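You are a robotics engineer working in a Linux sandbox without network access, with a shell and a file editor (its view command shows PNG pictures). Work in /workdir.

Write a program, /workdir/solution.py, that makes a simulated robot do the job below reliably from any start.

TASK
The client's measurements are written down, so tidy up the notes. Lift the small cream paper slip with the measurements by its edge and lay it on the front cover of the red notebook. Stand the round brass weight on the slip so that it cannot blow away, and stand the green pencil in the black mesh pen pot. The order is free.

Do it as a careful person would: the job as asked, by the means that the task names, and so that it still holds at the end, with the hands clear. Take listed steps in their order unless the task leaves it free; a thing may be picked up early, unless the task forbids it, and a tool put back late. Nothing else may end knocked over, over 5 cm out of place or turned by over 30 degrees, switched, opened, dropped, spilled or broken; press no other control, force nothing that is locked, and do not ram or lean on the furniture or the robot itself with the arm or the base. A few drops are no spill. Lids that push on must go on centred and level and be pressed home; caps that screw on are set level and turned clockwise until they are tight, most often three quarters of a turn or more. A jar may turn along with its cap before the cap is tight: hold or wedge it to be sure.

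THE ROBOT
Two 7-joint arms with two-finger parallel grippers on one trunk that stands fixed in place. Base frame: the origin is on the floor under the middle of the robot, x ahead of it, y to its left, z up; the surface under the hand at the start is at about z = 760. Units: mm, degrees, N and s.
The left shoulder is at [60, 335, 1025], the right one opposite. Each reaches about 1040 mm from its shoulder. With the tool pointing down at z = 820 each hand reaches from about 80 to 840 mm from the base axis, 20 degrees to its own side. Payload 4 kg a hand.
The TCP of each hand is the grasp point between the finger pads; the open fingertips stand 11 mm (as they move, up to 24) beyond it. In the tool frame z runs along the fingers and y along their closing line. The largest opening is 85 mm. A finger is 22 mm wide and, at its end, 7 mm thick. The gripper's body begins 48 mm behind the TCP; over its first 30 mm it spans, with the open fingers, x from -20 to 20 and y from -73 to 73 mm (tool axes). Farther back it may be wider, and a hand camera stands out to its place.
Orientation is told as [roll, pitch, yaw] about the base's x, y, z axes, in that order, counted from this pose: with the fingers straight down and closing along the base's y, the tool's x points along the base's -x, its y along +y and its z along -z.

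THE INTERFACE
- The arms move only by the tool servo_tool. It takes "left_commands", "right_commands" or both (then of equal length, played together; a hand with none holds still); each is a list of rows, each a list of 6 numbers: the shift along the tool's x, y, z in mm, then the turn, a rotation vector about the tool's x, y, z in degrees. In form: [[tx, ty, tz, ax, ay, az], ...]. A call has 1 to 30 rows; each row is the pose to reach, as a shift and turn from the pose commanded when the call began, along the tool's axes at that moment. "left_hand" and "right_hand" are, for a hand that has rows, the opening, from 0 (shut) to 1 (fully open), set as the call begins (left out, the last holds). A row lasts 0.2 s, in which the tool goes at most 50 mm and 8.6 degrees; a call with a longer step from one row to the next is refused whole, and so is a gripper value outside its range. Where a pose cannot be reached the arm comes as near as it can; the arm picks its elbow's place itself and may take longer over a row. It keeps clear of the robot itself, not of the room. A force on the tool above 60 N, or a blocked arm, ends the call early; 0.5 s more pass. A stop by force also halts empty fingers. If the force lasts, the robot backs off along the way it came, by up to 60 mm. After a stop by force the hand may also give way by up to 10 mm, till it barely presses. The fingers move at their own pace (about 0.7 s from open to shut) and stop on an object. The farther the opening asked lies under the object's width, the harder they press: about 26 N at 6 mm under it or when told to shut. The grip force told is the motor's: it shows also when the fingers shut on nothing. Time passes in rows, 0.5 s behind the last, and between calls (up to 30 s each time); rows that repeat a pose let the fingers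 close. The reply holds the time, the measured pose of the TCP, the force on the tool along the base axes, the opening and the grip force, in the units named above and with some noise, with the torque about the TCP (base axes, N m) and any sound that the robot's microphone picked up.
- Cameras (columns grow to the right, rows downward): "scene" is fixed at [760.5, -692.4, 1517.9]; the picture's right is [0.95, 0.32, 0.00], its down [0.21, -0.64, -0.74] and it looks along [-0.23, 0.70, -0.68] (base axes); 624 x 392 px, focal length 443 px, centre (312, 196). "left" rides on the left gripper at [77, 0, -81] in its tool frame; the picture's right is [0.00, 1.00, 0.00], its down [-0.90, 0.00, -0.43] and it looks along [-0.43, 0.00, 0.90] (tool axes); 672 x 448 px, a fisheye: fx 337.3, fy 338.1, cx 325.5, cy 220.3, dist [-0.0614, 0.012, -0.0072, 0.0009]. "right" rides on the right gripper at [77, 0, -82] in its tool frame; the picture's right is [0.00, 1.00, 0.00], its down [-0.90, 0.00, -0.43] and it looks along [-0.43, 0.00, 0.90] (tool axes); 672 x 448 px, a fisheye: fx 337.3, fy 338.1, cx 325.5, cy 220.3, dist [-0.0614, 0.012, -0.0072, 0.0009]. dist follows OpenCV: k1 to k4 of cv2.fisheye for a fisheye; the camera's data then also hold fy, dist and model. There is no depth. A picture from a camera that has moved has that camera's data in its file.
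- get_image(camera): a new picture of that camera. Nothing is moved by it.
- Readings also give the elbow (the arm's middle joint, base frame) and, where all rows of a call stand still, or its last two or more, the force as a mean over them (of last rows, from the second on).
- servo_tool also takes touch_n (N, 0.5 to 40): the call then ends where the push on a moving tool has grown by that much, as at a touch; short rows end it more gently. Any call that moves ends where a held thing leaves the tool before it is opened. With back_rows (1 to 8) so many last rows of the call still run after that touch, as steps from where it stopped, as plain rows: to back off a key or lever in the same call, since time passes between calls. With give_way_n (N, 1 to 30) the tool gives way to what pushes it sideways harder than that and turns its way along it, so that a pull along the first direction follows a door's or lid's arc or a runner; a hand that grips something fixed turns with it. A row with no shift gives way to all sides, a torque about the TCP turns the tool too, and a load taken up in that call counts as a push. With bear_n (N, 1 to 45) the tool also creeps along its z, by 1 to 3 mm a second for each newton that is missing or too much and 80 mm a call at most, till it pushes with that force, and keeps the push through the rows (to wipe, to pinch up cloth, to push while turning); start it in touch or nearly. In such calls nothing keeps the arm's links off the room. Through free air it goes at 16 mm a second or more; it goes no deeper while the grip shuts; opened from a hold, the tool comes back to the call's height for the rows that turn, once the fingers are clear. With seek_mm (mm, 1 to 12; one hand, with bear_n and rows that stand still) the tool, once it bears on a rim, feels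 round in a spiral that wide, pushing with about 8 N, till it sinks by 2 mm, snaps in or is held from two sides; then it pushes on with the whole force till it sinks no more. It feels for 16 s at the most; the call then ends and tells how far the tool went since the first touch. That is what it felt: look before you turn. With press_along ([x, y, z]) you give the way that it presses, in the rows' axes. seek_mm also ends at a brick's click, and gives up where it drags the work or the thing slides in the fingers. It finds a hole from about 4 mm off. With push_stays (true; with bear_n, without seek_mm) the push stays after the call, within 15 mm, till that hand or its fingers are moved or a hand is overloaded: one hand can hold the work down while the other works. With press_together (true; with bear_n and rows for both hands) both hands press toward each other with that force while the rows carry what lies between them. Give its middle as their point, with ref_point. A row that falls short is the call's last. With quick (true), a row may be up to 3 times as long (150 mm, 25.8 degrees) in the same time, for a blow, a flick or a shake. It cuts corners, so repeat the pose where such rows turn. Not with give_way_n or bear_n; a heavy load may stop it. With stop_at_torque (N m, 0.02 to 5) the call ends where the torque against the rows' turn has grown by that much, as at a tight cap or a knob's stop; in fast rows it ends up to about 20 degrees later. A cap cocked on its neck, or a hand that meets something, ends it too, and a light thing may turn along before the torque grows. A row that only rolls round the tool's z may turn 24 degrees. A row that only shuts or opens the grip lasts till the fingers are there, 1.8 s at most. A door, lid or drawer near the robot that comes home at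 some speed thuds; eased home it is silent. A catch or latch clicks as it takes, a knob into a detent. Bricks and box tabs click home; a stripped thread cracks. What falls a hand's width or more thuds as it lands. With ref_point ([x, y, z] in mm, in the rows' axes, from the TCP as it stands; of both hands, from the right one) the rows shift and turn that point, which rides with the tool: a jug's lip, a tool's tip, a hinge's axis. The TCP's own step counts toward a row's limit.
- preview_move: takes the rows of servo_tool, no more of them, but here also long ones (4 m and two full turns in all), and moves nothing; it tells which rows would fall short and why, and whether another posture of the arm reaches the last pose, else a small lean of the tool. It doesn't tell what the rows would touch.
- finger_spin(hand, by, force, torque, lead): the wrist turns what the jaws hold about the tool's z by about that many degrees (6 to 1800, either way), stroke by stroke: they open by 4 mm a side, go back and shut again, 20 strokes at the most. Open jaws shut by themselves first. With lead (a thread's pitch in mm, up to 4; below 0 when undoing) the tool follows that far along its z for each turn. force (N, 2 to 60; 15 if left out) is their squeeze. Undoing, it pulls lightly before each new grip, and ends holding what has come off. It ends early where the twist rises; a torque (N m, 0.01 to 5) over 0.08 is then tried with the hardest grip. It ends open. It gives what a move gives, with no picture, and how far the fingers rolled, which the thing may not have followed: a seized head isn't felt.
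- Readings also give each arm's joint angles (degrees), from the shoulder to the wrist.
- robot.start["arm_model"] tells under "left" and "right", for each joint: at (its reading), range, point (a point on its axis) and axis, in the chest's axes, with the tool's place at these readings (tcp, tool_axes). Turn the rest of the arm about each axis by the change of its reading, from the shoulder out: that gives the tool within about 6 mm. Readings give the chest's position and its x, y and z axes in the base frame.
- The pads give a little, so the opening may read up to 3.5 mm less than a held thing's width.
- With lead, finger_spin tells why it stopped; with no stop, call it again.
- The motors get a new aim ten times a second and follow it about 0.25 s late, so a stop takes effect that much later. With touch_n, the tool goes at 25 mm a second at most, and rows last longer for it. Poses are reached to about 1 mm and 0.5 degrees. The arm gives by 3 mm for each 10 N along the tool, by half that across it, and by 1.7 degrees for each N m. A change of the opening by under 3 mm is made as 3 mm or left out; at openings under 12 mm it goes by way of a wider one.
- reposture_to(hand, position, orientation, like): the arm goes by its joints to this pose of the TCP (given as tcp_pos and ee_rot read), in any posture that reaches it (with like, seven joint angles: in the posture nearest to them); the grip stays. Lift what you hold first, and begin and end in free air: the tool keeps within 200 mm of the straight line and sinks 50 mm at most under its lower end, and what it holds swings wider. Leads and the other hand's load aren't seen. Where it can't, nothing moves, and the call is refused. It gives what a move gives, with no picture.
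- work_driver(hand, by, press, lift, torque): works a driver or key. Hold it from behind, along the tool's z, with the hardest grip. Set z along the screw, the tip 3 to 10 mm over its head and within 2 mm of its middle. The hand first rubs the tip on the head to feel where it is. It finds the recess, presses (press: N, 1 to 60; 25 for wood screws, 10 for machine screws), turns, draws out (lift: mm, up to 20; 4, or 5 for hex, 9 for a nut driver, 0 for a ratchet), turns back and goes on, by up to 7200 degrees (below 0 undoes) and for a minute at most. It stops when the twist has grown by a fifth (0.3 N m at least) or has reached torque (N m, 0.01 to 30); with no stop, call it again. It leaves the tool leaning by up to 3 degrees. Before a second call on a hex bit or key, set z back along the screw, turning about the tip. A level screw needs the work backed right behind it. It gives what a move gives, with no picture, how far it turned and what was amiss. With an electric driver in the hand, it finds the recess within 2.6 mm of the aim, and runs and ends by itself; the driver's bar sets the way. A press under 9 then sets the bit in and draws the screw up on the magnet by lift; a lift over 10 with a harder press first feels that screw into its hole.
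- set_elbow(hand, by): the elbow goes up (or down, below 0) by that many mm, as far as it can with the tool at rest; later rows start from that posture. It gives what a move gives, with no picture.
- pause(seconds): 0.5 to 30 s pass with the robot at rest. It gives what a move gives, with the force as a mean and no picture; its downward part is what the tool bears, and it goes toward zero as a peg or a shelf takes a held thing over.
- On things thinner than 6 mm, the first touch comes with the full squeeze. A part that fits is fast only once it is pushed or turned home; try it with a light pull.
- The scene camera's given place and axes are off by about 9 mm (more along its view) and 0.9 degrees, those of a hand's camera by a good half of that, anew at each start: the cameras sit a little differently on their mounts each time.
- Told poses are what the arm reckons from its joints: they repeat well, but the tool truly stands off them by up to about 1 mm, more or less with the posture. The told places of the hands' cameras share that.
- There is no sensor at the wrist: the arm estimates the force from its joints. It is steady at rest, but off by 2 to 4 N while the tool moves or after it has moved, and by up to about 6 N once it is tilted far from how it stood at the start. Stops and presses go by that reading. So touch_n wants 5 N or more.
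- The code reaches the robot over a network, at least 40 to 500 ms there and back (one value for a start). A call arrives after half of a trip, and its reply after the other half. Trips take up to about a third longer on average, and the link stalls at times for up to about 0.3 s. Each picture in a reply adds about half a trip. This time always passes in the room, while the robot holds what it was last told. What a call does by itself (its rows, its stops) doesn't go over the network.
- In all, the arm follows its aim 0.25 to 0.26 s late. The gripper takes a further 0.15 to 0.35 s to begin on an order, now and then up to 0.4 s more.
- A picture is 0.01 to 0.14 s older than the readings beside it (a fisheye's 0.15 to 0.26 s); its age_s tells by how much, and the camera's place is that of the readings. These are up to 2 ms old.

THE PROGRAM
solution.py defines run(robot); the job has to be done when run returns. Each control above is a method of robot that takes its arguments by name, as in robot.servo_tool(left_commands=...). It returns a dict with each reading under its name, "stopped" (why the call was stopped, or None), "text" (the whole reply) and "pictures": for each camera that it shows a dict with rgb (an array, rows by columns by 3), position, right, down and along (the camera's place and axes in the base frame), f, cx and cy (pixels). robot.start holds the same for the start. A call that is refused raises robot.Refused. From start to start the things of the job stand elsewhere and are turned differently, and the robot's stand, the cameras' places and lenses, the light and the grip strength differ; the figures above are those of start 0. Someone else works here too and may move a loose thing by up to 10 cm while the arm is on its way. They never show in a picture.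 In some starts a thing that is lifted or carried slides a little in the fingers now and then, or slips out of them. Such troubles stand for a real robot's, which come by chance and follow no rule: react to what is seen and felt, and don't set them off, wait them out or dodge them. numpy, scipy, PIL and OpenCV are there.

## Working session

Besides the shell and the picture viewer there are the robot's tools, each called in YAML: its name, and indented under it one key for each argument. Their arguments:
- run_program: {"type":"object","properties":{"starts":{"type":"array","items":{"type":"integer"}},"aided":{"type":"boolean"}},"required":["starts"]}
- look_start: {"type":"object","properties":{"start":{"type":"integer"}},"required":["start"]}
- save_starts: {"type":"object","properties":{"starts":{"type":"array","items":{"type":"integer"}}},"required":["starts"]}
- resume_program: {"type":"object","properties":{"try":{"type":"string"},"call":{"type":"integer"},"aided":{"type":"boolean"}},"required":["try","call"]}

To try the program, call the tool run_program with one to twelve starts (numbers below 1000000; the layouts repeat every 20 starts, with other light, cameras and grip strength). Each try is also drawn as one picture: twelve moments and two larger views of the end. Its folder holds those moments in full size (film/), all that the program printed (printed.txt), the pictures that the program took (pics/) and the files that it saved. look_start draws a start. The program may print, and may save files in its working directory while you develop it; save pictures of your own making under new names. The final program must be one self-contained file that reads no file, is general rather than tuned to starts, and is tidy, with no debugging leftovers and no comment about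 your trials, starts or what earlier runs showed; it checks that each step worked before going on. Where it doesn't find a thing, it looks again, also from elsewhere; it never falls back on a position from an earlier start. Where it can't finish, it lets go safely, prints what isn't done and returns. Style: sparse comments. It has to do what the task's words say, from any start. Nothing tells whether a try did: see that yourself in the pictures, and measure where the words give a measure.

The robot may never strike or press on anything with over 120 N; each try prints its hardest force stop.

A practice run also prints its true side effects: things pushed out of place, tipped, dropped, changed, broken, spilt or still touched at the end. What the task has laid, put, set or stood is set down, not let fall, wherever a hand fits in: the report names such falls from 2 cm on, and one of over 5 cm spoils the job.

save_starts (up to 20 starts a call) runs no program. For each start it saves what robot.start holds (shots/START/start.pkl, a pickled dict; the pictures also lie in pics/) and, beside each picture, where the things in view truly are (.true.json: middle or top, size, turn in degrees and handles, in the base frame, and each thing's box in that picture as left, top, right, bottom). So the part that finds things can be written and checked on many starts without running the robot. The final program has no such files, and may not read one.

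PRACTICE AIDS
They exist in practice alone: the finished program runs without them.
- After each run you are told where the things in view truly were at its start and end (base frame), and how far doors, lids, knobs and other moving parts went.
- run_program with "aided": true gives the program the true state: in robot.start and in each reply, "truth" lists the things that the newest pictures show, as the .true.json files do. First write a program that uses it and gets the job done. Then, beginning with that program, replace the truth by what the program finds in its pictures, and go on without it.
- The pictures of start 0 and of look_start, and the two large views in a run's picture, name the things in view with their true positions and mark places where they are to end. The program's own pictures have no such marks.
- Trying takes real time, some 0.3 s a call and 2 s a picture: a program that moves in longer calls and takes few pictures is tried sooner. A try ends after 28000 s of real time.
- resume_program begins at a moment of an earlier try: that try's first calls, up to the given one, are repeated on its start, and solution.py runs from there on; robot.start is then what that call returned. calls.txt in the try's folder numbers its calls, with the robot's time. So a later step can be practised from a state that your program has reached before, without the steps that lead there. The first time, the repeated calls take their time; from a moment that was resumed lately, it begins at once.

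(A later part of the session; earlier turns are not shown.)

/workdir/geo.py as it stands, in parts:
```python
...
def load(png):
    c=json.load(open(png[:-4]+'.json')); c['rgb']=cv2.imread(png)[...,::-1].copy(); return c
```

```bash
cd /workdir && cat src/c_motion.py src/z_debug.py
```

```text
# ---------------------------------------------------------------- moving
# A pose is the point of the shut fingertips, the heading that the fingers lean toward,
# their lean from straight down, and the spin about their own line.

TIP = 24.3
DOWN = np.diag([-1.0, 1.0, -1.0])
CAMERA = np.array([77.0, 0.0, -81.0 - TIP])
SIGHT = np.array([-0.13, 0.0, 0.99])  # through the middle of the picture's part that the fingers leave free
FULL_OPENING = 85.0


def pose(xy, z, heading, lean, spin):
    return np.array([*xy, z, heading, lean, spin], float)


def raised(start, by):
    return start + np.array([0, 0, by, 0, 0, 0])


def tool_axes(poses):
    angles = poses[..., 3:] * [1, -1, 1]
    matrices = Rotation.from_euler("ZYZ", angles.reshape(-1, 3), degrees=True).as_matrix() @ DOWN
    return matrices.reshape(*angles.shape, 3)


def holding(point, at, heading, lean, spin):
    """The pose that brings a point given in the tool's axes to a place."""
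    result = pose((0, 0), 0, heading, lean, spin)
    result[:3] = at - tool_axes(result) @ point
    return result


def pose_of(tip, axes, near):
    lean = np.degrees(np.arccos(np.clip(-axes[2, 2], -1, 1)))
    heading, lean = (near[3] + wrap(bearing(axes[:, 2]) - near[3]), lean) if lean > 1.5 else (near[3], 0)
    spin = -bearing(axes[:, 0] @ tool_axes(pose((0, 0), 0, heading, lean, 0)))
    return pose(tip[:2], tip[2], heading, lean, near[5] + wrap(spin - near[5]))


def turn_between(a, b):
    return Rotation.from_matrix(b @ np.swapaxes(a, -1, -2)).as_rotvec(degrees=True)


def between(keys, step, turn):
    """Evenly spaced poses along key poses, without the first."""
    path = []
    for a, b in zip(keys[:-1], keys[1:]):
        d = np.abs(b - a)
        angle = np.hypot(d[..., 3] + d[..., 5], d[..., 4])
        count = int(np.ceil(max(norm(d[..., :3]).max() / step, angle.max() / turn, 1)))
        path += [a + (b - a) * i / count for i in range(1, count + 1)]
    return path


def hand_balls(opening):
    """Balls (x, y, z, radius) that cover the hand, in the tool's axes from the fingertips."""
    jaws = [(0, s * y, z, r) for s in (1, -1) for y, z, r in
            ((opening / 2 + 2, -11, 11), (opening / 2 + 18, -40, 16), (opening / 8 + 44, -86, 19))]
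    body = [(0, 0, -115, 42), (-42, 0, -106, 24), (80, 0, -112, 24), (55, 0, -165, 35)]
    return np.array(jaws + body + [(0, 0, z, 48) for z in (-160, -215, -275, -334)], float)


class Chain:
    """An arm's kinematics, for many postures at once."""

    def __init__(self, start, name):
        model = start["arm_model"][name]
        chest, origin = np.array(start["chest axes"], float), np.array(start["chest position"], float)
        self.zero = np.array(model["at"], float)
        self.low, self.high = np.array(model["range"], float).T
        self.points = np.array(model["point"]) @ chest + origin
        self.axes = np.array(model["axis"]) @ chest
        self.axes /= norm(self.axes)[:, None]
        self.tool = Rotation.from_matrix((np.array(model["tool_axes"]) @ chest).T).as_matrix()
        self.tip = np.array(model["tcp"]) @ chest + origin + TIP * self.tool[:, 2]
        self.cross = np.cross(np.eye(3), self.axes[:, None])
        self.shoulder = self.points[1]

    def forward(self, joints):
        a = np.radians(joints - self.zero)[..., None, None]
        turns = np.eye(3) + np.sin(a) * self.cross + (1 - np.cos(a)) * (self.cross @ self.cross)
        turn, shift = np.broadcast_to(np.eye(3), (len(joints), 3, 3)), 0
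        points, axes = [], []
        for j in range(7):
            points.append(turn @ self.points[j] + shift)
            axes.append(turn @ self.axes[j])
            turn = turn @ turns[:, j]
            shift = points[-1] - turn @ self.points[j]
        return turn @ self.tip + shift, turn @ self.tool, np.stack(points, 1), np.stack(axes, 1)

    def solve(self, poses, joints, rounds, afresh=False):
        """Damped least squares from the given joints; returns the joints and whether they reach."""
        goal = tool_axes(poses)
        ease = np.array([1, 1, 0.15 if afresh else 1, 1, 1, 1, 1.0])
        for left in range(rounds, -1, -1):
            tip, tool, points, axes = self.forward(joints)
            error = np.hstack([(poses[:, :3] - tip) / 300, np.radians(turn_between(tool, goal))])
            if not left:
                return joints, norm(error) < 0.012
            rates = np.concatenate([np.cross(axes, tip[:, None] - points) / 300, axes], 2)
            eased = rates * ease[:, None]
            step = (eased @ np.linalg.solve(rates.swapaxes(1, 2) @ eased + 0.002 * np.eye(6),
                                            error[..., None]))[..., 0]
            joints = joints + np.degrees(step) * np.minimum(1, 0.5 / (np.abs(step).max(1, keepdims=True) + 1e-9))
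            if afresh:
                joints[:, 6] = wrap(joints[:, 6])
            joints[:, :6] = np.clip(joints[:, :6], self.low[:6], self.high[:6])

    def seeds(self, poses, swivel):
        wrist = poses[:, :3] - 334 * tool_axes(poses)[:, :, 2] - self.shoulder
        joints = np.tile([0.0, 45, swivel, 70, 0, 60, 0], (len(poses), 1))
        joints[:, 0] = np.sign(self.axes[0, 2]) * np.degrees(np.arctan2(wrist[:, 1], wrist[:, 0])) + swivel / 2
        return joints

    def strain(self, joints):
        """A cost for nearness to the joints' ends and to a straight elbow or wrist."""
        room = np.minimum(joints - self.low, self.high - joints)
        room[:, 3] = np.minimum(self.high[3] - joints[:, 3] + 2, (joints[:, 3] - 12) * 0.7)
        room[:, 6] *= 0.6
        cost = 0.25 * (np.maximum(16 - room, 0) ** 2).sum(1) + np.maximum(20 - np.abs(joints[:, 5]), 0)
        return np.where(room.min(1) < 4, np.inf, cost)

    def balls(self, joints, hand):
        """The middles and radii of balls over the hand, the forearm and the upper arm."""
        tip, tool, points, _ = self.forward(joints)
        part = np.linspace(0.2, 1, 5)[:, None]
        links = [points[:, a, None] + part * (points[:, b, None] - points[:, a, None]) for a, b in ((5, 3), (3, 1))]
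        middles = np.concatenate([tip[:, None] + hand[:, :3] @ tool.swapaxes(1, 2), *links], 1)
        return middles, np.concatenate([hand[:, 3], np.full(10, 55.0)])


@dataclass
class Plan:
    cost: float
    keys: np.ndarray
    note: object = None
    joints: np.ndarray = None


class Hand:
    def __init__(self, robot, name):
        self.robot, self.name = robot, name
        self.chain = Chain(robot.start, name)
        self.load, self.trail = None, []
        self.read(robot.start, np.zeros(6))

    def read(self, reply, aim):
        """Takes in a reply; tells whether the hand is at the pose aimed at."""
        self.joints = np.array(reply[f"{self.name}_joint angles"], float)
        self.width = reply[f"{self.name}_gripper_width"]
        self.axes = Rotation.from_euler("xyz", reply[f"{self.name}_ee_rot"], degrees=True).as_matrix() @ DOWN
        self.tip = np.array(reply[f"{self.name}_tcp_pos"], float) + TIP * self.axes[:, 2]
        turned = norm(turn_between(self.axes, tool_axes(aim))) > 2.5
        self.pose = pose_of(self.tip, self.axes, aim) if turned else np.concatenate([self.tip, aim[3:]])
        return not turned and norm(self.tip - aim[:3]) < 8

    def play(self, tips, axes, aim, opening=None, **how):
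        shifts = (tips - TIP * axes[:, :, 2] - self.tip + TIP * self.axes[:, 2]) @ self.axes
        turns = Rotation.from_matrix(self.axes.T @ axes).as_rotvec(degrees=True)
        how[f"{self.name}_commands"] = np.hstack([shifts, turns]).tolist()
        if opening is not None:
            how[f"{self.name}_hand"] = opening / FULL_OPENING
        if "bear_n" in how:
            how["press_along"] = (-self.axes[2]).tolist()
        reply = self.robot.servo_tool(**how)
        return reply["stopped"], self.read(reply, aim)

    def move(self, *keys, step=35, turn=7, opening=None, **how):
        """Goes along key poses; with touch_n it tells whether it ended at a touch."""
        path = np.array(between([self.pose, *keys], step, turn))
        for part in np.array_split(path, -(-len(path) // 30)):
            begin = self.pose
            stopped, arrived = self.play(part[:, :3], tool_axes(part), part[-1], opening, **how)
            opening = None
            if self.load:
                done = np.argmin(norm(part[:, :3] - self.tip) + norm(turn_between(tool_axes(part), self.axes)))
                self.trail += [begin, *part[:done]]
                if not self.holds():
                    raise Trouble(f"the {self.load[0]} slipped out of the fingers")
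            if stopped and "touch_n" in how:
                return True
            if stopped or not arrived:
                raise Trouble(f"the {self.name} hand didn't get there: {stopped or 'out of reach'}")
        return False

    def touch_down(self, expected, beyond=8, **how):
        """Sinks till it touches about where expected; a stop on the way counts only if it comes again there."""
        last = None
        while self.move(raised(expected, -beyond), step=3, touch_n=5, **how):
            if self.pose[2] < expected[2] + 4:
                return
            if last is not None and last - self.pose[2] < 2:
                raise Trouble(f"the {self.name} hand met something on its way down")
            last = self.pose[2]
            self.move(raised(self.pose, 2))

    def set_opening(self, opening):
        self.play(self.tip[None], self.axes[None], self.pose, opening)

    def take(self, name, least, most):
        self.set_opening(0.0)
        if not least <= self.width <= most:
            raise Trouble(f"the fingers missed the {name}")
        self.load, self.trail = (name, least), []

    def holds(self):
        return self.load is not None and self.width >= 0.6 * self.load[1]

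    def travel(self, plan):
        """Goes through free air to the plan's first pose, in the planned posture."""
        goal, axes = plan.keys[0], tool_axes(plan.keys[0])
        if np.abs(plan.joints - self.joints).max() > 25:
            angles = Rotation.from_matrix(axes @ DOWN).as_euler("xyz", degrees=True)
            try:
                reply = self.robot.reposture_to(hand=self.name, position=(goal[:3] - TIP * axes[:, 2]).tolist(),
                                                orientation=angles.tolist(), like=plan.joints.tolist())
                if self.read(reply, goal):
                    return
            except self.robot.Refused:
                pass
        count = int(np.abs(plan.joints - self.joints).sum() / 2) + 2
        tips, tools, _, _ = self.chain.forward(np.linspace(self.joints, plan.joints, count))
        progress = np.cumsum(np.maximum(norm(np.diff(tips, axis=0)) / 25,
                                        norm(turn_between(tools[:-1], tools[1:])) / 5))
        rows = np.append(1 + np.flatnonzero(np.diff(np.floor(progress))), count - 1)
        for part in np.array_split(rows, -(-len(rows) // 30)):
            aim = pose_of(tips[part[-1]], tools[part[-1]], goal)
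            stopped, arrived = self.play(tips[part], tools[part], aim)
            if stopped or norm(self.tip - aim[:3]) > 25:
                raise Trouble(f"the {self.name} hand found no way there")
        self.pose = np.concatenate([self.tip, goal[3:]]) if arrived else self.pose
        if norm(self.tip - goal[:3]) > 8 or not arrived:
            self.move(goal)



# ---- development logging
import time as _time
_NAMES={'notebook':'notebook','slip':'measurement slip','weight':'pattern weight','pot':'pen pot','pencil':'pencil'}
_T={}
class _Spy:
    def __init__(s,r): s.r=r; s.start=r.start; s.Refused=r.Refused; s.n=0; s.t=0; s.keep(r.start)
    def keep(s,o):
        for t in o.get('truth',[]) or []: _T[t['name']]=t
    def __getattr__(s,k):
        f=getattr(s.r,k)
        def g(**a):
            s.n+=1
            try: o=f(**a)
            except s.Refused as e:
                print(f'  [{s.n}] {k} REFUSED {e}'); raise
            s.keep(o)
            if k in('servo_tool','reposture_to'):
                h=a.get('hand') or ('left' if 'left_commands' in a else 'right')
                extra=[l for l in o['text'].split('\n') if not l.startswith(('left_','right_','chest','t:','left joints','right joints'))]
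                opt={x:(round(y,2) if isinstance(y,float) else y) for x,y in a.items() if x in('touch_n','bear_n','left_hand','right_hand')}
                print(f"  [{s.n}] t={o['t']} {k[:5]} {h} {len(a.get(h+'_commands',[]))} {opt} p={o[h+'_tcp_pos']} w={o[h+'_gripper_width']} fz={o[h+'_ft_force'][2]} q={np.round(o[h+'_joint angles']).astype(int).tolist()}"+(f" like={np.round(a['like']).astype(int).tolist()}" if 'like' in a else ''),[e[:130] for e in extra] or '')
            elif k=='get_image': print(f"  [{s.n}] picture {a['camera']}")
            return o
        return g
_notice=Desk.notice
def _n(self,view,*a,**k):
    seen=_notice(self,view,*a,**k); out=[]
    for n in seen:
        s=self.things[n]; t=_T.get(_NAMES[n])
        out.append(f"{n} {s.xy.round(1).tolist()} {s.angle:.0f} s={s.score:.2f}"+(f" err={(s.xy-t['centre'][:2]).round(1).tolist()}" if t else ''))
    print('    saw',view.camera,'; '.join(out)); return seen
Desk.notice=_n
_choose=Job.choose
def _c(self,hand,plans,**k):
    t=_time.process_time(); p=_choose(self,hand,plans,**k)
    print(f'    choose {hand.name} n={len(plans)} {_time.process_time()-t:.1f}s',p and (round(p.cost,1),np.round(p.keys[0]).tolist(),np.round(p.keys[-1]).tolist())); return p
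Job.choose=_c
def _wrap(cls,name):
    f=getattr(cls,name)
    def g(self,*a,**k):
        print('>>',name); r=f(self,*a,**k)
        if r is True or r is False: print('<<',name,r)
        return r
    setattr(cls,name,g)
for _m in ['lay_slip','slide_to_edge','carry_slip','straighten','carry_weight','weigh_down','stand_pencil','carry_pencil','let_go','search','put_weight_aside']: _wrap(Job,_m)
def _wrapf(name):
    f=globals()[name]
    def g(*a,**k):
        r=f(*a,**k); print('    ',name,r); return r
    globals()[name]=g
for _m in ['find_held_pencil','find_table_edge','pencil_stands_in']: _wrapf(_m)
_run=run
def run(robot):
    _run(_Spy(robot))
```

```bash
cd /workdir && sed -n 1,330p src/d_job.py
```

```text
# ---------------------------------------------------------------- the job

PRESS_N = 6.0
OVERHANG, BITE = 45.0, 24.0  # of the slip: past the table's edge, and between the fingers
SLIP_HANG = 118.0
KNOB_GRIP_Z = 16.0
PENCIL_GRIP = 132.0  # from the end that it will stand on
PENCIL_LEAN = 8.0


class Job:
    def __init__(self, robot):
        self.robot = robot
        self.left, self.right = Hand(robot, "left"), Hand(robot, "right")
        self.desk = Desk()
        self.edge = None
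        self.in_view = []
        self.top = TABLE_Z
        self.pencil_put = False
        self.parked = set()

    def other(self, hand):
        return self.right if hand is self.left else self.left

    def nearest_hands(self, *places):
        return sorted((self.left, self.right), key=lambda h: max(norm(xy - h.chain.shoulder[:2]) for xy in places))

    # planning

    def clearance(self, hand, joints, balls, ignore):
        """The least distance of each posture from the things, the robot's uprights and the other arm."""
        middles, radii = hand.chain.balls(joints, balls)
        xy, z = middles[..., :2], middles[..., 2]
        gaps = [z[:, len(balls):] - radii[len(balls):] - TABLE_Z - 40]
        for name, spot in self.desk.things.items():
            if name != "slip" and name not in ignore:
                gap, height = self.desk.gap(name, xy), self.desk.base(name, spot.xy) + KINDS[name].height
                if name == "pot" and self.pencil_put:
                    gap, height = gap - 35, TABLE_Z + PENCIL_LEN + 5
                gaps.append(np.hypot(np.maximum(gap, 0), np.maximum(z - height, 0)) - radii)
        for upright in (np.zeros(2), self.left.chain.shoulder[:2], self.right.chain.shoulder[:2]):
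            gaps.append(norm(xy[:, :len(balls)] - upright) - 60 - radii[:len(balls)])
        other = self.other(hand)
        theirs, their_radii = other.chain.balls(other.joints[None], hand_balls(FULL_OPENING))
        gaps.append((norm(middles[:, :, None] - theirs[0]) - their_radii).min(2) - radii - 25)
        return np.min([gap.min(1) for gap in gaps], 0)

    def rate(self, hand, plans, opening=FULL_OPENING, ignore=(), load=(), onward=False):
        """Adds to each plan's cost what reach and room make of it, infinite where it can't be done.

        Plans begin with a free move to their first pose, or onward from the present posture.
        """
        chain, count = hand.chain, len(plans)
        keys = np.array([plan.keys for plan in plans]).swapaxes(0, 1)
        balls = np.vstack([hand_balls(opening), *load])
        first = np.tile(hand.joints, (count, 1))
        if onward:
            keys = np.concatenate([np.tile(hand.pose, (1, count, 1)), keys])
            cost, room = np.zeros(count), np.full(count, np.inf)
        else:
            seeds = np.vstack([first, chain.seeds(keys[0], -5), chain.seeds(keys[0], -35)])
            keys = np.tile(keys, (1, 3, 1))
            first, reached = chain.solve(keys[0], seeds, 35, afresh=True)
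            cost = np.where(reached, 0.08 * np.abs(first - hand.joints).max(1), np.inf)
            cost += 0.3 * np.maximum(np.abs(first[:, 2] + 15) - 25, 0) + 30 * (first[:, 5] < 0)
            room = np.full(len(first), np.inf)
            for part in np.linspace(0.1, 0.9, 9):
                joints = hand.joints + part * (first - hand.joints)
                lowest = chain.forward(joints)[0][:, 2] - TABLE_Z - 40
                room = np.minimum(room, np.minimum(self.clearance(hand, joints, hand_balls(FULL_OPENING), ()), lowest))
        joints, strain = first, 0
        for poses in [keys[0]] * (not onward) + between(keys, 40, 12):
            joints, reached = chain.solve(poses, joints, 4)
            strain = np.maximum(strain, np.where(reached, chain.strain(joints), np.inf))
            room = np.minimum(room, self.clearance(hand, joints, balls, ignore))
        cost += strain + np.where(room < 2, np.inf, 1.5 * np.maximum(25 - room, 0))
        for i, plan in enumerate(plans):
            best = i + count * np.argmin(cost[i::count])
            plan.cost, plan.joints = plan.cost + cost[best], first[best]

    def choose(self, hand, plans, **how):
        """The cheapest plan that can be done, or None."""
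        plans, best = sorted(plans, key=lambda plan: plan.cost), None
        for start in range(0, len(plans), 48):
            batch = plans[start:start + 48]
            if best is not None and best.cost < batch[0].cost + 10:
                break
            self.rate(hand, batch, **how)
            best = min([plan for plan in (*batch, best) if plan and plan.cost < np.inf],
                       key=lambda plan: plan.cost, default=None)
        return best

    def begin(self, hand, plans, purpose, **how):
        """Takes the hand to the first pose of the best plan, if need be by way of its resting place."""
        fresh = [Plan(plan.cost, plan.keys, plan.note) for plan in plans]
        plan = self.choose(hand, plans, **how)
        if plan is None and len(self.parked) < 2:
            self.park(self.other(hand))
            self.park(hand)
            plan = self.choose(hand, fresh, **how)
        if plan is None:
            raise Trouble(f"the {hand.name} hand has no way to {purpose}")
        self.parked.discard(hand)
        hand.travel(plan)
        return plan

    def park(self, hand):
        if hand in self.parked:
            return
        side = np.sign(hand.chain.shoulder[1])
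        plans = [Plan(0, [pose((430, side * 390), 1110, -side * 35, 20, spin)]) for spin in (0, side * 40)]
        plan = self.choose(hand, plans)
        if plan is None:
            hand.move(raised(hand.pose, max(40, 1000 - hand.pose[2])))
            plan = self.choose(hand, [Plan(0, plan.keys) for plan in plans])
        if plan is None:
            raise Trouble(f"the {hand.name} hand has no way to its resting place")
        hand.travel(plan)
        self.parked.add(hand)

    # looking

    def picture(self, camera):
        hand = {"left": self.left, "right": self.right}.get(camera)
        picture = self.robot.get_image(camera=camera)["pictures"][camera]
        return self.desk.view(camera, picture, hand is not None and hand.width > 80)

    def look(self, hand, point, distance, leans=(0, 12, 24, 36), swings=(0, -35, 35), spins=range(0, 360, 45)):
        radial = bearing(point - hand.chain.shoulder)
        plans = [Plan(0.6 * (lean - leans[0]) + 0.05 * abs(swing - swings[0]),
                      [holding(CAMERA + distance * SIGHT, point, radial + swing, lean, spin)])
                 for lean, swing, spin in product(leans, swings, spins)]
        self.begin(hand, plans, "look there")
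        if hand.width < 80:
            hand.set_opening(FULL_OPENING)
        else:
            self.robot.pause(seconds=0.5)
        return self.picture(hand.name)

    def search(self, name):
        """Looks for a thing over the whole desk, from one place after another."""
        for camera in ("scene", "right", "left"):
            if name in self.desk.notice(self.picture(camera), sought=[name]):
                return
        places = [(self.left, (640, 130)), (self.left, (380, 130)), (self.right, (380, -200)),
                  (self.right, (660, -200)), (self.right, (800, -50))]
        for hand, xy in places:
            self.park(self.other(hand))
            if name in self.desk.notice(self.look(hand, lift(xy, TABLE_Z), 430), sought=[name]):
                return
        raise Trouble(f"the {name} is nowhere to be seen")

    def locate(self, hand, name, distance=0, **how):
        """Takes a close look at a thing, from other sides if the first shows it badly."""
        self.park(self.other(hand))
        sides = [how, {}, {"leans": (22, 32), "swings": (60, 30, 90)}, {"leans": (22, 32), "swings": (-60, -30, -90)}]
        for side in sides:
            if name not in self.desk.things:
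                self.search(name)
            guess = self.desk.things[name].xy
            point = lift(guess, self.desk.base(name, guess) + KINDS[name].level)
            view = self.look(hand, point, max(distance, KINDS[name].distance), **side)
            self.in_view = self.desk.notice(view, close=name)
            if name not in self.in_view:
                self.search(name)
            elif self.desk.things[name].score > 0.85 or norm(self.desk.things[name].xy - guess) < 30:
                return view
        raise Trouble(f"the {name} can't be made out")

    def moved(self, name, *cameras):
        """Whether fresh pictures show a thing away from where it was."""
        before = self.desk.things[name]
        for camera in cameras:
            if name in self.desk.notice(self.picture(camera)):
                break
        after = self.desk.things[name]
        return norm(after.xy - before.xy) > 10 or abs(wrap(after.angle - before.angle, 180)) > 6

    def survey(self):
        for camera in Desk.CAMERAS:
            view = self.desk.view(camera, self.robot.start["pictures"][camera], True)
            self.desk.notice(view, sought=KINDS, tolerance=60)
        for name in KINDS:
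            if name not in self.desk.things:
                self.search(name)
        return True

    def calibrate(self, hand, name):
        """Two looks with the hand turned half round show how its camera sits."""
        side = np.sign(hand.chain.shoulder[1])
        for spin in (45, 215):
            self.locate(hand, name, leans=(0, 12, 24), swings=(0,), spins=side * (spin + np.array([-15, 0, 15])))
        return True

    # the slip

    def stroke_plans(self, course, press, cost):
        """Ways to draw the slip along a course of (x, y, angle) by a point of it."""
        course = between(np.array([pose(c[:2], 0, c[2], 0, 0) for c in course]), 1e9, 15)
        course = [Spot(c[:2], c[3]) for c in course]
        return course, cost

    def draw(self, courses, press):
        """Presses on a point of the slip and draws it along the best of the courses (cost, places)."""
        slip = self.desk.things["slip"]
        xy = slip.world(press)
        z = self.top + self.desk.base("slip", xy) - TABLE_Z
        radial = bearing(xy - self.left.chain.shoulder[:2])
        plans = []
        for (cost, places), lean, spin in product(courses, (0, 14, 26), (0, 90, 180, 270)):
            keys = [pose(place.world(press), z, radial + place.angle - (slip.angle + places[-1].angle) / 2, lean, spin)
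                    for place in (slip, *places)]
            keys[1:] = [raised(key, 0) for key in keys[1:]]
            for key in keys:
                key[2] += 8 * np.sin(np.radians(lean))
            tilted = lean * (0.3 if spin % 180 else 1.2)
            plans.append(Plan(cost + tilted, [raised(keys[0], 100), *keys, raised(keys[-1], 100)], places[-1]))
        plan = self.begin(self.left, plans, "press on the slip", opening=0, ignore=["notebook"])
        hand, keys = self.left, plan.keys
        hand.move(raised(keys[1], 40), opening=0)
        hand.move(raised(keys[1], 14), raised(keys[1], 14), raised(keys[1], 14), step=13)
        hand.touch_down(keys[1])
        felt = hand.pose[2] - keys[1][2]
        self.desk.expect("slip", plan.note)
        hand.move(*(raised(key, felt) for key in keys[2:-1]), step=7, turn=3.5, bear_n=PRESS_N)
        hand.move(raised(hand.pose, 15), step=8)
        hand.move(keys[-1])

    def grip_keys(self, rim, heading, lean):
        """From above to between the fingers, for a slip whose free edge has its middle at rim."""
        inside = pose(rim + BITE * unit(heading), self.top + 0.5, heading, lean, -90)
        before = pose(rim - 28 * unit(heading), self.top - 2, heading, lean, -90)
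        return [raised(before, 130), before, inside]

    def grip_plans(self, slip):
        """Ways to take the slip where it now hangs over the table's edge."""
        plans = []
        for inward in (slip.angle, slip.angle + 180):
            rim = slip.xy - SLIP[0] * unit(inward)
            if abs(wrap(inward - self.edge.angle + 90)) < 42 and self.edge.local(rim)[1] > OVERHANG - 9:
                plans += [Plan(abs(skew) + (84 - lean), self.grip_keys(rim, wrap(inward + skew), lean), -skew)
                          for skew, lean in product((0, 8, -8, 15, 22), (84, 78))]
        return plans

    def slide_to_edge(self, slip):
        """Draws the slip round the other things until a short side hangs over the table's edge within reach."""
        goals = []
        for along, slant in product(np.arange(-300, 201, 25), (10, 20, 30)):
            rim, inward = self.edge.world([along, OVERHANG]), self.edge.angle - 90 + slant
            if rim[0] > 440:
                keys = self.grip_keys(rim, inward, 84)
                goals.append(Plan(0.2 * abs(slant - 20), keys[1:], Spot(rim + SLIP[0] * unit(inward), inward)))
        self.rate_goals(goals)
        rim_points = outline(SLIP, 9)[0]
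        others = [name for name in self.desk.things if name != "slip"]
        courses = []
        detours = [Spot(xy) for xy in lattice(*[np.arange(-150, 151, 50.0)] * 2).reshape(-1, 2) + slip.xy
                   if self.edge.local(xy)[1] < -50 and xy[0] > 330]
        now = {name: self.desk.gap(name, slip.world(rim_points)).min() for name in others}
        for goal in (goal for goal in goals if goal.cost < np.inf):
            end = Spot(goal.note.xy, slip.angle + wrap(goal.note.angle - slip.angle, 180))
            for via, part in product([(slip.xy + end.xy) / 2, *(d.xy for d in detours)], (0.5, 0, 1)):
                middle = Spot(via, slip.angle + part * (end.angle - slip.angle))
                length = norm(via - slip.xy) + norm(end.xy - via)
                cost = goal.cost + 0.1 * length + 0.1 * abs(end.angle - slip.angle) + 2 * abs(part - 0.5)
                courses.append((cost, [middle, end]))
        free = []
        for cost, places in sorted(courses, key=lambda course: course[0]):
            if len(free) >= 8 and cost > sorted(c for c, _ in free)[3]:
                break
            swept = np.array([spot.world(rim_points) for spot in sweep([slip, *places], 8)])
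            room = {name: self.desk.gap(name, swept).min(1) for name in others}
            if all(room[name].min() > min(4, now[name] - 0.5) for name in others):
                free.append((cost + sum(np.maximum(15 - gaps, 0).mean() for gaps in room.values()), places))
        if not free:
            if "weight" in now and now["weight"] < 120:
                return self.put_weight_aside()
            raise Trouble("the slip has no free way to the table's edge")
        free = sorted(free, key=lambda course: course[0])[:4]
        end = free[0][1][-1]
        inner = 14 * np.sign(unit(end.angle) @ unit(self.edge.angle - 90))
        self.draw([(cost, sweep([slip, *places], 3)) for cost, places in free
                   if abs(places[-1].angle - end.angle) < 90], np.array([inner, 0]))

    def rate_goals(self, goals):
        for goal in goals:
            goal.keys = [raised(goal.keys[0], 130), *goal.keys]
        self.rate(self.left, goals, opening=36)

    def lay_plans(self, skew):
        """Ways to bring the hanging slip over the cover and lay it down, far end first."""
        hand, book = self.left, self.desk.things["notebook"]
        cover, plans = self.top + COVER_H, []
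        for heading, lean in product(np.arange(-250, -39, 6.0), (50, 43)):
            askew = abs(wrap(heading + skew - book.angle, 180))
            way = unit(heading)
            tip = book.xy - SLIP[0] * unit(heading + skew) + BITE * way
            over = pose(tip + 85 * way, self.top + SLIP_HANG + 50, heading, lean, -90)
            down = pose(tip, cover + 8 * np.sin(np.radians(lean)), heading, lean, -90)
            away = pose(tip - 38 * way, down[2] + 12, heading, lean, -90)
            rest = [over, raised(over, cover + SLIP_HANG - over[2]), raised(down, 14), down, away, raised(away, 90)]
            for moved, turned in ((0.5, 0.5), (0.9, 0.4), (0.3, 0.6)):
                via = hand.pose + (over - hand.pose) * np.repeat([moved, turned], 3)
                cost = 0.6 * askew + 12 * (askew > 11) + 0.04 * abs(heading + 110) + (50 - lean) + abs(moved - 0.5)
                plans.append(Plan(cost, [via, *rest], Spot(book.xy, heading + skew)))
        return plans

    def carry_slip(self, plans):
        hand = self.left
        plan = self.begin(hand, plans, "take the slip", opening=36)
        _, before, inside = plan.keys
        hand.move(before, opening=36, step=25)
        if hand.move(inside, step=5, touch_n=8):
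            hand.move(before)
            raise Trouble("the fingers met something at the table's edge")
        hand.take("slip", 0.4, 6)
        way = unit(inside[3])
        hand.move(*(pose(inside[:2] + ahead * way, self.top + up, inside[3], lean, -90) for ahead, up, lean in
                    ((3, 25, inside[4]), (22, 75, 70), (55, 120, 58), (85, SLIP_HANG + 50, 50))), step=14, turn=4)
        self.desk.expect("slip", None)
        for _ in range(4):
            lay = self.choose(hand, self.lay_plans(plan.note), opening=14, ignore=["notebook"], onward=True)
            if lay is None:
                raise Trouble("the slip can't be brought over the notebook")
            hand.move(*lay.keys[:2], step=22, turn=5)
            if not self.moved("notebook", "left", "scene", "right"):
                break
        _, _, trailing, near, down, away, clear = lay.keys
        hand.move(trailing, near, step=11)
```

```bash
cd /workdir && sed -n 331,700p src/d_job.py
```

```text
        hand.touch_down(down)
        hand.load = None
        self.desk.expect("slip", lay.note)
        hand.move(*[raised(hand.pose, 7)] * 5, opening=13)
        hand.move(away, step=5)
        hand.move(clear)

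    def straighten(self, slip, book):
        """Draws a slip that lies partly on the cover to the cover's middle."""
        points = lattice(np.arange(-56, 57, 4.0), np.arange(-36, 37, 4.0)).reshape(-1, 2)
        points = points[book.outside(BOOK, slip.world(points)) < -18]
        end = Spot(book.xy, slip.angle + wrap(book.angle - slip.angle, 180))
        self.draw([(0, sweep([slip, end], 6))], points[np.argmin(norm(points))])

    def slip_on_cover(self, margin):
        things = self.desk.things
        return things["notebook"].outside(BOOK, things["slip"].world(outline(SLIP, 50)[0])).max() < -margin

    def lay_slip(self):
        view = self.locate(self.left, "slip", self.reach_of_look("slip"))
        slip = self.desk.things["slip"]
        if "notebook" not in self.in_view and self.desk.gap("notebook", slip.xy) < 40:
            self.locate(self.left, "notebook")
        book = self.desk.things["notebook"]
        weighted = "weight" in self.desk.things and self.desk.gap("slip", self.desk.things["weight"].xy) < 20
        if self.slip_on_cover(-3 if weighted else 4):
            return True
        if weighted:
            self.put_weight_aside()
        elif book.outside(BOOK, slip.world(outline(SLIP - 20, 8)[0])).min() < -22:
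            self.straighten(slip, book)
        else:
            self.find_edge(view, slip.xy)
            plans = self.grip_plans(slip)
            if plans and self.choose(self.left, self.grip_plans(slip), opening=36):
                self.carry_slip(plans)
            else:
                self.slide_to_edge(slip)
        return False

    def reach_of_look(self, name):
        """A thing on the notebook is looked at from far enough to show the whole cover."""
        spot = self.desk.things.get(name)
        return KINDS["notebook"].distance if spot and self.desk.base(name, spot.xy) > TABLE_Z else 0

    def find_edge(self, view, xy):
        if self.edge is not None:
            return
        for x in (xy[0], 520, 680):
            edge = find_table_edge(view, np.array([x, xy[1]]))
            if edge.score > 0.65:
                self.edge = edge
                return
            view = self.look(self.left, lift([x - 60, max(xy[1], 100) + 30], TABLE_Z), 440)
        raise Trouble("the table's edge can't be made out")

    # the weight

    def weight_plans(self, hand, goal):
        weight = self.desk.things["weight"].xy
        start_z, end_z = (self.top + self.desk.base("weight", xy) - TABLE_Z for xy in (weight, goal))
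        radial = bearing(weight - hand.chain.shoulder[:2])
        grips = [(0, swing, 0) for swing in range(-180, 180, 30)]
        grips += list(product((10, 20, 28), (0, -30, 30), (0, 180)))
        plans = []
        for (lean, swing, spin), turn, height in product(grips, (0, -35, 35, -70, 70), (38, POT_H + 25)):
            grip = KNOB_GRIP_Z + 9 * np.sin(np.radians(lean))
            knob = np.array([0, 0, (grip - WEIGHT_H + 6) / np.cos(np.radians(lean))])
            keys = [holding(knob, lift(xy, z + WEIGHT_H - 6), radial + swing + turned, lean, spin)
                    for xy, z, turned in ((weight, start_z + 85, 0), (weight, start_z, 0), (weight, self.top + height, 0),
                                          (goal, self.top + height, turn), (goal, end_z, turn), (goal, end_z + 90, turn))]
            plans.append(Plan(0.6 * lean + 0.05 * abs(turn) + 0.3 * (height - 38), keys))
        return plans

    def carry_weight(self, goal, follow=None):
        """Takes the weight by its knob to a place, or to the middle of the thing to follow."""
        how = {"opening": 55, "ignore": ["weight", "notebook", "pencil"], "load": [(0, 0, 5, WEIGHT_R)]}
        if "weight" not in self.desk.things:
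            self.search("weight")
        for hand in self.nearest_hands(self.desk.things["weight"].xy):
            self.locate(hand, "weight")
            if self.choose(hand, self.weight_plans(hand, goal), **how):
                break
        plan = self.begin(hand, self.weight_plans(hand, goal), "carry the weight", **how)
        _, grip, up, over, down, clear = plan.keys
        hand.move(raised(grip, 28), opening=55, step=15)
        self.desk.expect("weight", self.desk.things["weight"])
        if hand.move(grip, step=5, touch_n=7) and hand.pose[2] > grip[2] + 4:
            raise Trouble("the fingers met something above the weight")
        hand.take("weight", 12, 26)
        hand.move(up, step=8)
        self.desk.expect("weight", None)
        hand.move(over, step=20, turn=5)
        if follow and self.moved(follow, "scene", hand.name):
            shift = np.concatenate([self.desk.things[follow].xy - goal, np.zeros(4)])
            over, down, clear, goal = over + shift, down + shift, clear + shift, goal + shift[:2]
            hand.move(over, step=15)
        hand.move(raised(down, 16), step=10)
        hand.touch_down(down, beyond=16)
        hand.load = None
        self.desk.expect("weight", Spot(goal))
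        hand.set_opening(45)
        hand.move(raised(hand.pose, 30), clear, step=15)

    def put_weight_aside(self):
        weight = self.desk.things["weight"].xy
        places = lattice(np.arange(420, 760, 20.0), np.arange(-200, 100, 20.0)).reshape(-1, 2)
        room = np.min([self.desk.gap(name, places) for name in self.desk.things if name != "weight"], 0)
        self.carry_weight(places[np.argmax(np.minimum(room, 130) - 0.1 * norm(places - weight))])

    def weigh_down(self):
        things = self.desk.things
        if "weight" not in things:
            self.search("weight")
        if self.desk.gap("slip", things["weight"].xy) < 40:
            hand = self.right if self.left in self.parked and self.right not in self.parked else self.left
            self.locate(hand, "weight", KINDS["notebook"].distance)
            if "slip" not in self.in_view:
                self.locate(hand, "slip", KINDS["notebook"].distance)
            if not self.slip_on_cover(-3):
                return self.lay_slip() and False
            if self.desk.gap("slip", things["weight"].xy) < -WEIGHT_R:
                return True
        self.carry_weight(things["slip"].xy, follow="slip")
        return False

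    # the pencil

    def pot_keys(self, foot, heading, lean, spin):
        """Over the pot, just above its floor, on its floor and drawn back, for a pencil's foot in the tool's axes."""
        pot = self.desk.things["pot"].xy
        keys = [holding(foot, lift(pot + ahead * unit(heading), self.top + up), heading, lean, spin)
                for ahead, up in ((6, POT_H + 24), (0, 24), (0, 4))]
        back = keys[-1] + np.concatenate([-55 * unit(heading), [20, 0, 0, 0]])
        return [*keys, back, back + np.concatenate([-30 * unit(heading), [90, 0, 0, 0]])]

    def pencil_plans(self, hand):
        pencil, pot = self.desk.things["pencil"], self.desk.things["pot"]
        z = self.top + self.desk.base("pencil", pencil.xy) - TABLE_Z
        sight = bearing(pot.xy - self.other(hand).chain.shoulder[:2])
        plans = []
        for end, spin, heading, way, height in product((0, 180), (180, 0), range(-180, 180, 20), (0, 1), (45, 125)):
            start = pencil.angle + end
            turn = wrap(heading - start)
            turn -= way * np.sign(turn) * 360
            if abs(turn) > 230:
                continue
            grip = pose(pencil.xy + (PENCIL_GRIP - PENCIL_LEN / 2) * unit(start), z, start, 0, spin)
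            foot = np.array([PENCIL_GRIP * np.cos(np.radians(spin)), 0, -PENCIL_R])
            keys = self.pot_keys(foot, start + turn, 90 - PENCIL_LEAN, spin)
            via = np.concatenate([(grip[:2] + keys[0][:2]) / 2, [z + height + 75, start + 0.7 * turn, 35, spin]])
            cost = (0.04 * abs(turn) + 45 * (end == 180) + 25 * (spin == 0) + 0.1 * (height - 45)
                    + 0.25 * abs(wrap(heading - sight - 90, 180)))
            plans.append(Plan(cost, [raised(grip, 85), raised(grip, 25), raised(grip, height), via, keys[0]], (grip, keys)))
        return plans

    def watch_pot(self, hand, heading):
        """The free hand looks across the held pencil at the pot."""
        point = lift(self.desk.things["pot"].xy, TABLE_Z + POT_H + 45)
        across = wrap(heading + 90 - bearing(point - hand.chain.shoulder), 180)
        swings = [np.clip(across + by, -60, 60) for by in (0, -20, 20, -40, 40)]
        return self.look(hand, point, 400, leans=(42, 34, 52), swings=swings, spins=(90, 270))

    def carry_pencil(self):
        if "pencil" not in self.desk.things:
            self.search("pencil")
        hand = self.nearest_hands(self.desk.things["pencil"].xy, self.desk.things["pot"].xy)[0]
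        watcher = self.other(hand)
        self.locate(hand, "pot")
        self.locate(hand, "pencil")
        plans = self.pencil_plans(hand)
        for spin in (0, 180):
            side = np.cos(np.radians(spin))
            load = [(side * x, 0, -PENCIL_R, 8) for x in np.linspace(PENCIL_GRIP - PENCIL_LEN, PENCIL_GRIP, 8)]
            group = [plan for plan in plans if plan.keys[0][5] == spin]
        plan = self.begin(hand, plans, "carry the pencil", opening=30, ignore=["pencil"], load=self.pencil_balls())
        grip, keys = plan.note
        hand.move(raised(grip, 14), opening=30, step=15)
        self.desk.expect("pencil", self.desk.things["pencil"])
        hand.touch_down(raised(grip, -0.8))
        hand.move(raised(hand.pose, 1.3))
        hand.take("pencil", 2.5, 11)
        hand.move(plan.keys[2], step=10)
        self.desk.expect("pencil", None)
        hand.move(*plan.keys[3:], step=20, turn=5)
        heading, lean, spin = keys[0][3:]
        side = np.cos(np.radians(spin))
        foot = np.array([side * PENCIL_GRIP, 0, -PENCIL_R])
        view = self.watch_pot(watcher, heading)
        for _ in range(4):
            if "pot" not in self.desk.notice(view, close="pot"):
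                self.desk.notice(self.picture("scene"))
            seen = find_held_pencil(view, hand.tip, hand.axes, side)
            foot = foot if seen is None else seen
            slant = np.degrees(np.arctan2(foot[2] + PENCIL_R, abs(foot[0])))
            keys = self.pot_keys(foot, heading, np.clip(90 - PENCIL_LEAN - slant, 50, 92), spin)
            off = norm(keys[0][:3] - hand.tip) + abs(keys[0][4] - hand.pose[4])
            hand.move(keys[0], step=15, turn=4)
            if off < 12:
                break
            view = self.picture(watcher.name)
        _, near, down, back, clear = keys
        hand.move(near, step=12)
        if self.moved("pot", watcher.name):
            raise Trouble("the pot has moved")
        hand.touch_down(down, beyond=7)
        hand.load, self.pencil_put = None, True
        hand.set_opening(30)
        hand.move(back, step=10)
        hand.move(clear)

    @staticmethod
    def pencil_balls():
        return [(x, 0, -PENCIL_R, 8) for x in np.linspace(-PENCIL_GRIP, PENCIL_LEN - PENCIL_GRIP, 8)]

    def stand_pencil(self):
        if self.pencil_put:
            views = []
            for camera in Desk.CAMERAS[:2]:
                views.append(self.picture(camera))
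            views.append(self.picture("scene"))
            self.desk.notice(views[-1])
            if pencil_stands_in(self.desk.things["pot"], views):
                return True
            hand = self.nearest_hands(self.desk.things["pot"].xy)[0]
            views = [self.locate(hand, "pot", 330, leans=(25, 35), swings=swings) for swings in ((-50, -30), (50, 30))]
            if pencil_stands_in(self.desk.things["pot"], views):
                return True
            self.pencil_put = False
        self.carry_pencil()
        return False

    # keeping at it

    def let_go(self):
        """Puts back whatever is still held, opens the fingers and lifts the hands."""
        for hand in (self.left, self.right):
            held, trail = hand.load if hand.holds() else None, hand.trail
            lost, hand.load = hand.load, None
            if lost:
                self.desk.expect(lost[0], None)
            if held and trail:
                hand.move(*trail[::-1], step=25, turn=7)
            if hand.width < 30 and (lost or hand.pose[4] > 60):
                hand.set_opening(36)
            if hand.pose[2] < TABLE_Z + 100:
                if hand.pose[4] > 60:
                    hand.move(hand.pose - np.concatenate([50 * unit(hand.pose[3]), np.zeros(4)]), step=10)
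                elif hand.width > 1:
                    hand.set_opening(max(hand.width, 45))
                hand.move(raised(hand.pose, TABLE_Z + 130 - hand.pose[2]), step=15)

    def keep_at(self, step, tries):
        """Repeats a step, which acts once and tells whether it found its part done."""
        for _ in range(tries):
            try:
                if step():
                    return True
            except (Trouble, self.robot.Refused) as trouble:
                print(f"trying again: {trouble}")
                self.safely(self.let_go)
        return False

    def safely(self, action, *args):
        try:
            action(*args)
        except (Trouble, self.robot.Refused) as trouble:
            print(f"left out: {trouble}")


def sweep(places, count):
    """That many places on each leg of a course."""
    return [Spot(a.xy + part * (b.xy - a.xy), a.angle + part * (b.angle - a.angle))
            for a, b in zip(places[:-1], places[1:]) for part in np.arange(1, count + 1) / count]


def run(robot):
    job = Job(robot)
    job.keep_at(job.survey, 2)
    job.keep_at(lambda: job.calibrate(job.right, "pencil"), 1)
    job.keep_at(lambda: job.calibrate(job.left, "notebook"), 1)
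    laid = job.keep_at(job.lay_slip, 14)
    weighted = laid and job.keep_at(job.weigh_down, 7)
    stood = job.keep_at(job.stand_pencil, 7)
    for hand in (job.left, job.right):
        job.safely(job.park, hand)
    undone = [what for what, done in (("the slip isn't on the notebook", laid), ("the weight isn't on the slip", weighted),
                                      ("the pencil isn't in the pot", stood)) if not done]
    print("not done: " + "; ".join(undone) if undone else "done")
```

```bash
cd /workdir && ls shots/0 shots/0/pics && cat shots/0/pics/*scene*.true.json | head -80 && python3 -c "
import pickle
s=pickle.load(open('shots/0/start.pkl','rb'))
print(s.keys()); print(s['arm_model']['left'])
"
```

```text
shots/0:
pics
start.pkl

shots/0/pics:
000_left.json
000_left.png
000_left.true.json
000_right.json
000_right.png
000_right.true.json
000_scene.json
000_scene.png
000_scene.true.json
{"time_s": 0.0, "things": [{"name": "measurement slip", "centre": [750.0, 140.0, 760.0], "corners": [[815.0, 204.0, 760.0], [711.0, 222.0, 760.0], [685.0, 76.0, 760.0], [789.0, 58.0, 760.0]], "top_z": 760.0, "own_corners": [[685.0, 76.0, 760.0], [789.0, 58.0, 760.0], [815.0, 204.0, 760.0], [711.0, 222.0, 760.0]], "lies_open": 1.0, "box": [374, 183, 433, 233]}, {"name": "notebook", "centre": [324.0, 103.0, 766.0], "size": [155.0, 210.0, 13.0], "yaw": 180.0, "tilt": 0, "foot_top_z": [760.0, 773.0], "box": [198, 148, 283, 211]}, {"name": "pattern weight", "centre": [711.0, -27.0, 777.0], "size": [54.0, 54.0, 34.0], "yaw": -44.0, "tilt": 0, "foot_top_z": [760.0, 794.0], "box": [364, 238, 388, 260]}, {"name": "pencil", "centre": [450.0, -121.0, 763.0], "size": [7.0, 8.0, 172.0], "yaw": -90.0, "tilt": 90, "foot_top_z": [760.0, 767.0], "box": [236, 224, 269, 281]}, {"name": "pen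 pot", "centre": [773.0, -263.0, 809.0], "size": [80.0, 80.0, 98.0], "yaw": 95.0, "tilt": 0, "foot_top_z": [760.0, 858.0], "box": [359, 302, 412, 372]}]}dict_keys(['stopped', 'text', 't', 'left_tcp_pos', 'left_ee_rot', 'left_ft_force', 'left_torque', 'left_gripper_width', 'left_finger_force', 'left_joint angles', 'left_elbow', 'right_tcp_pos', 'right_ee_rot', 'right_ft_force', 'right_torque', 'right_gripper_width', 'right_finger_force', 'right_joint angles', 'right_elbow', 'chest position', 'chest axes', 'pictures', 'arm_model'])
{'at': [1.3, 14.72, -30.91, 75.97, 7.47, 91.36, 148.82], 'range': [[-175.0, 175.0], [-126.0, 126.0], [-175.0, 175.0], [2.0, 145.0], [-175.0, 175.0], [-117.0, 117.0], [-175.0, 175.0]], 'point': [[60.0, 330.0, -128.4], [60.1, 335.4, 0.0], [113.7, 340.5, 203.5], [163.8, 333.9, 407.8], [338.8, 220.6, 413.4], [429.3, 165.6, 415.9], [429.0, 165.4, 248.4]], 'axis': [[0.0, 0.0, -1.0], [0.0227, 0.9997, 0.0], [0.254, -0.0058, 0.9672], [0.5162, 0.8465, -0.1305], [0.8551, -0.5179, 0.0231], [0.518, 0.8554, -0.0006], [-0.0008, -0.0002, -1.0]], 'slides': [False, False, False, False, False, False, False], 'tcp': [428.9, 165.4, 106.4], 'tool_axes': [[-1.0, 0.0003, 0.0008], [0.0003, 1.0, -0.0002], [-0.0008, -0.0002, -1.0]]}
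```

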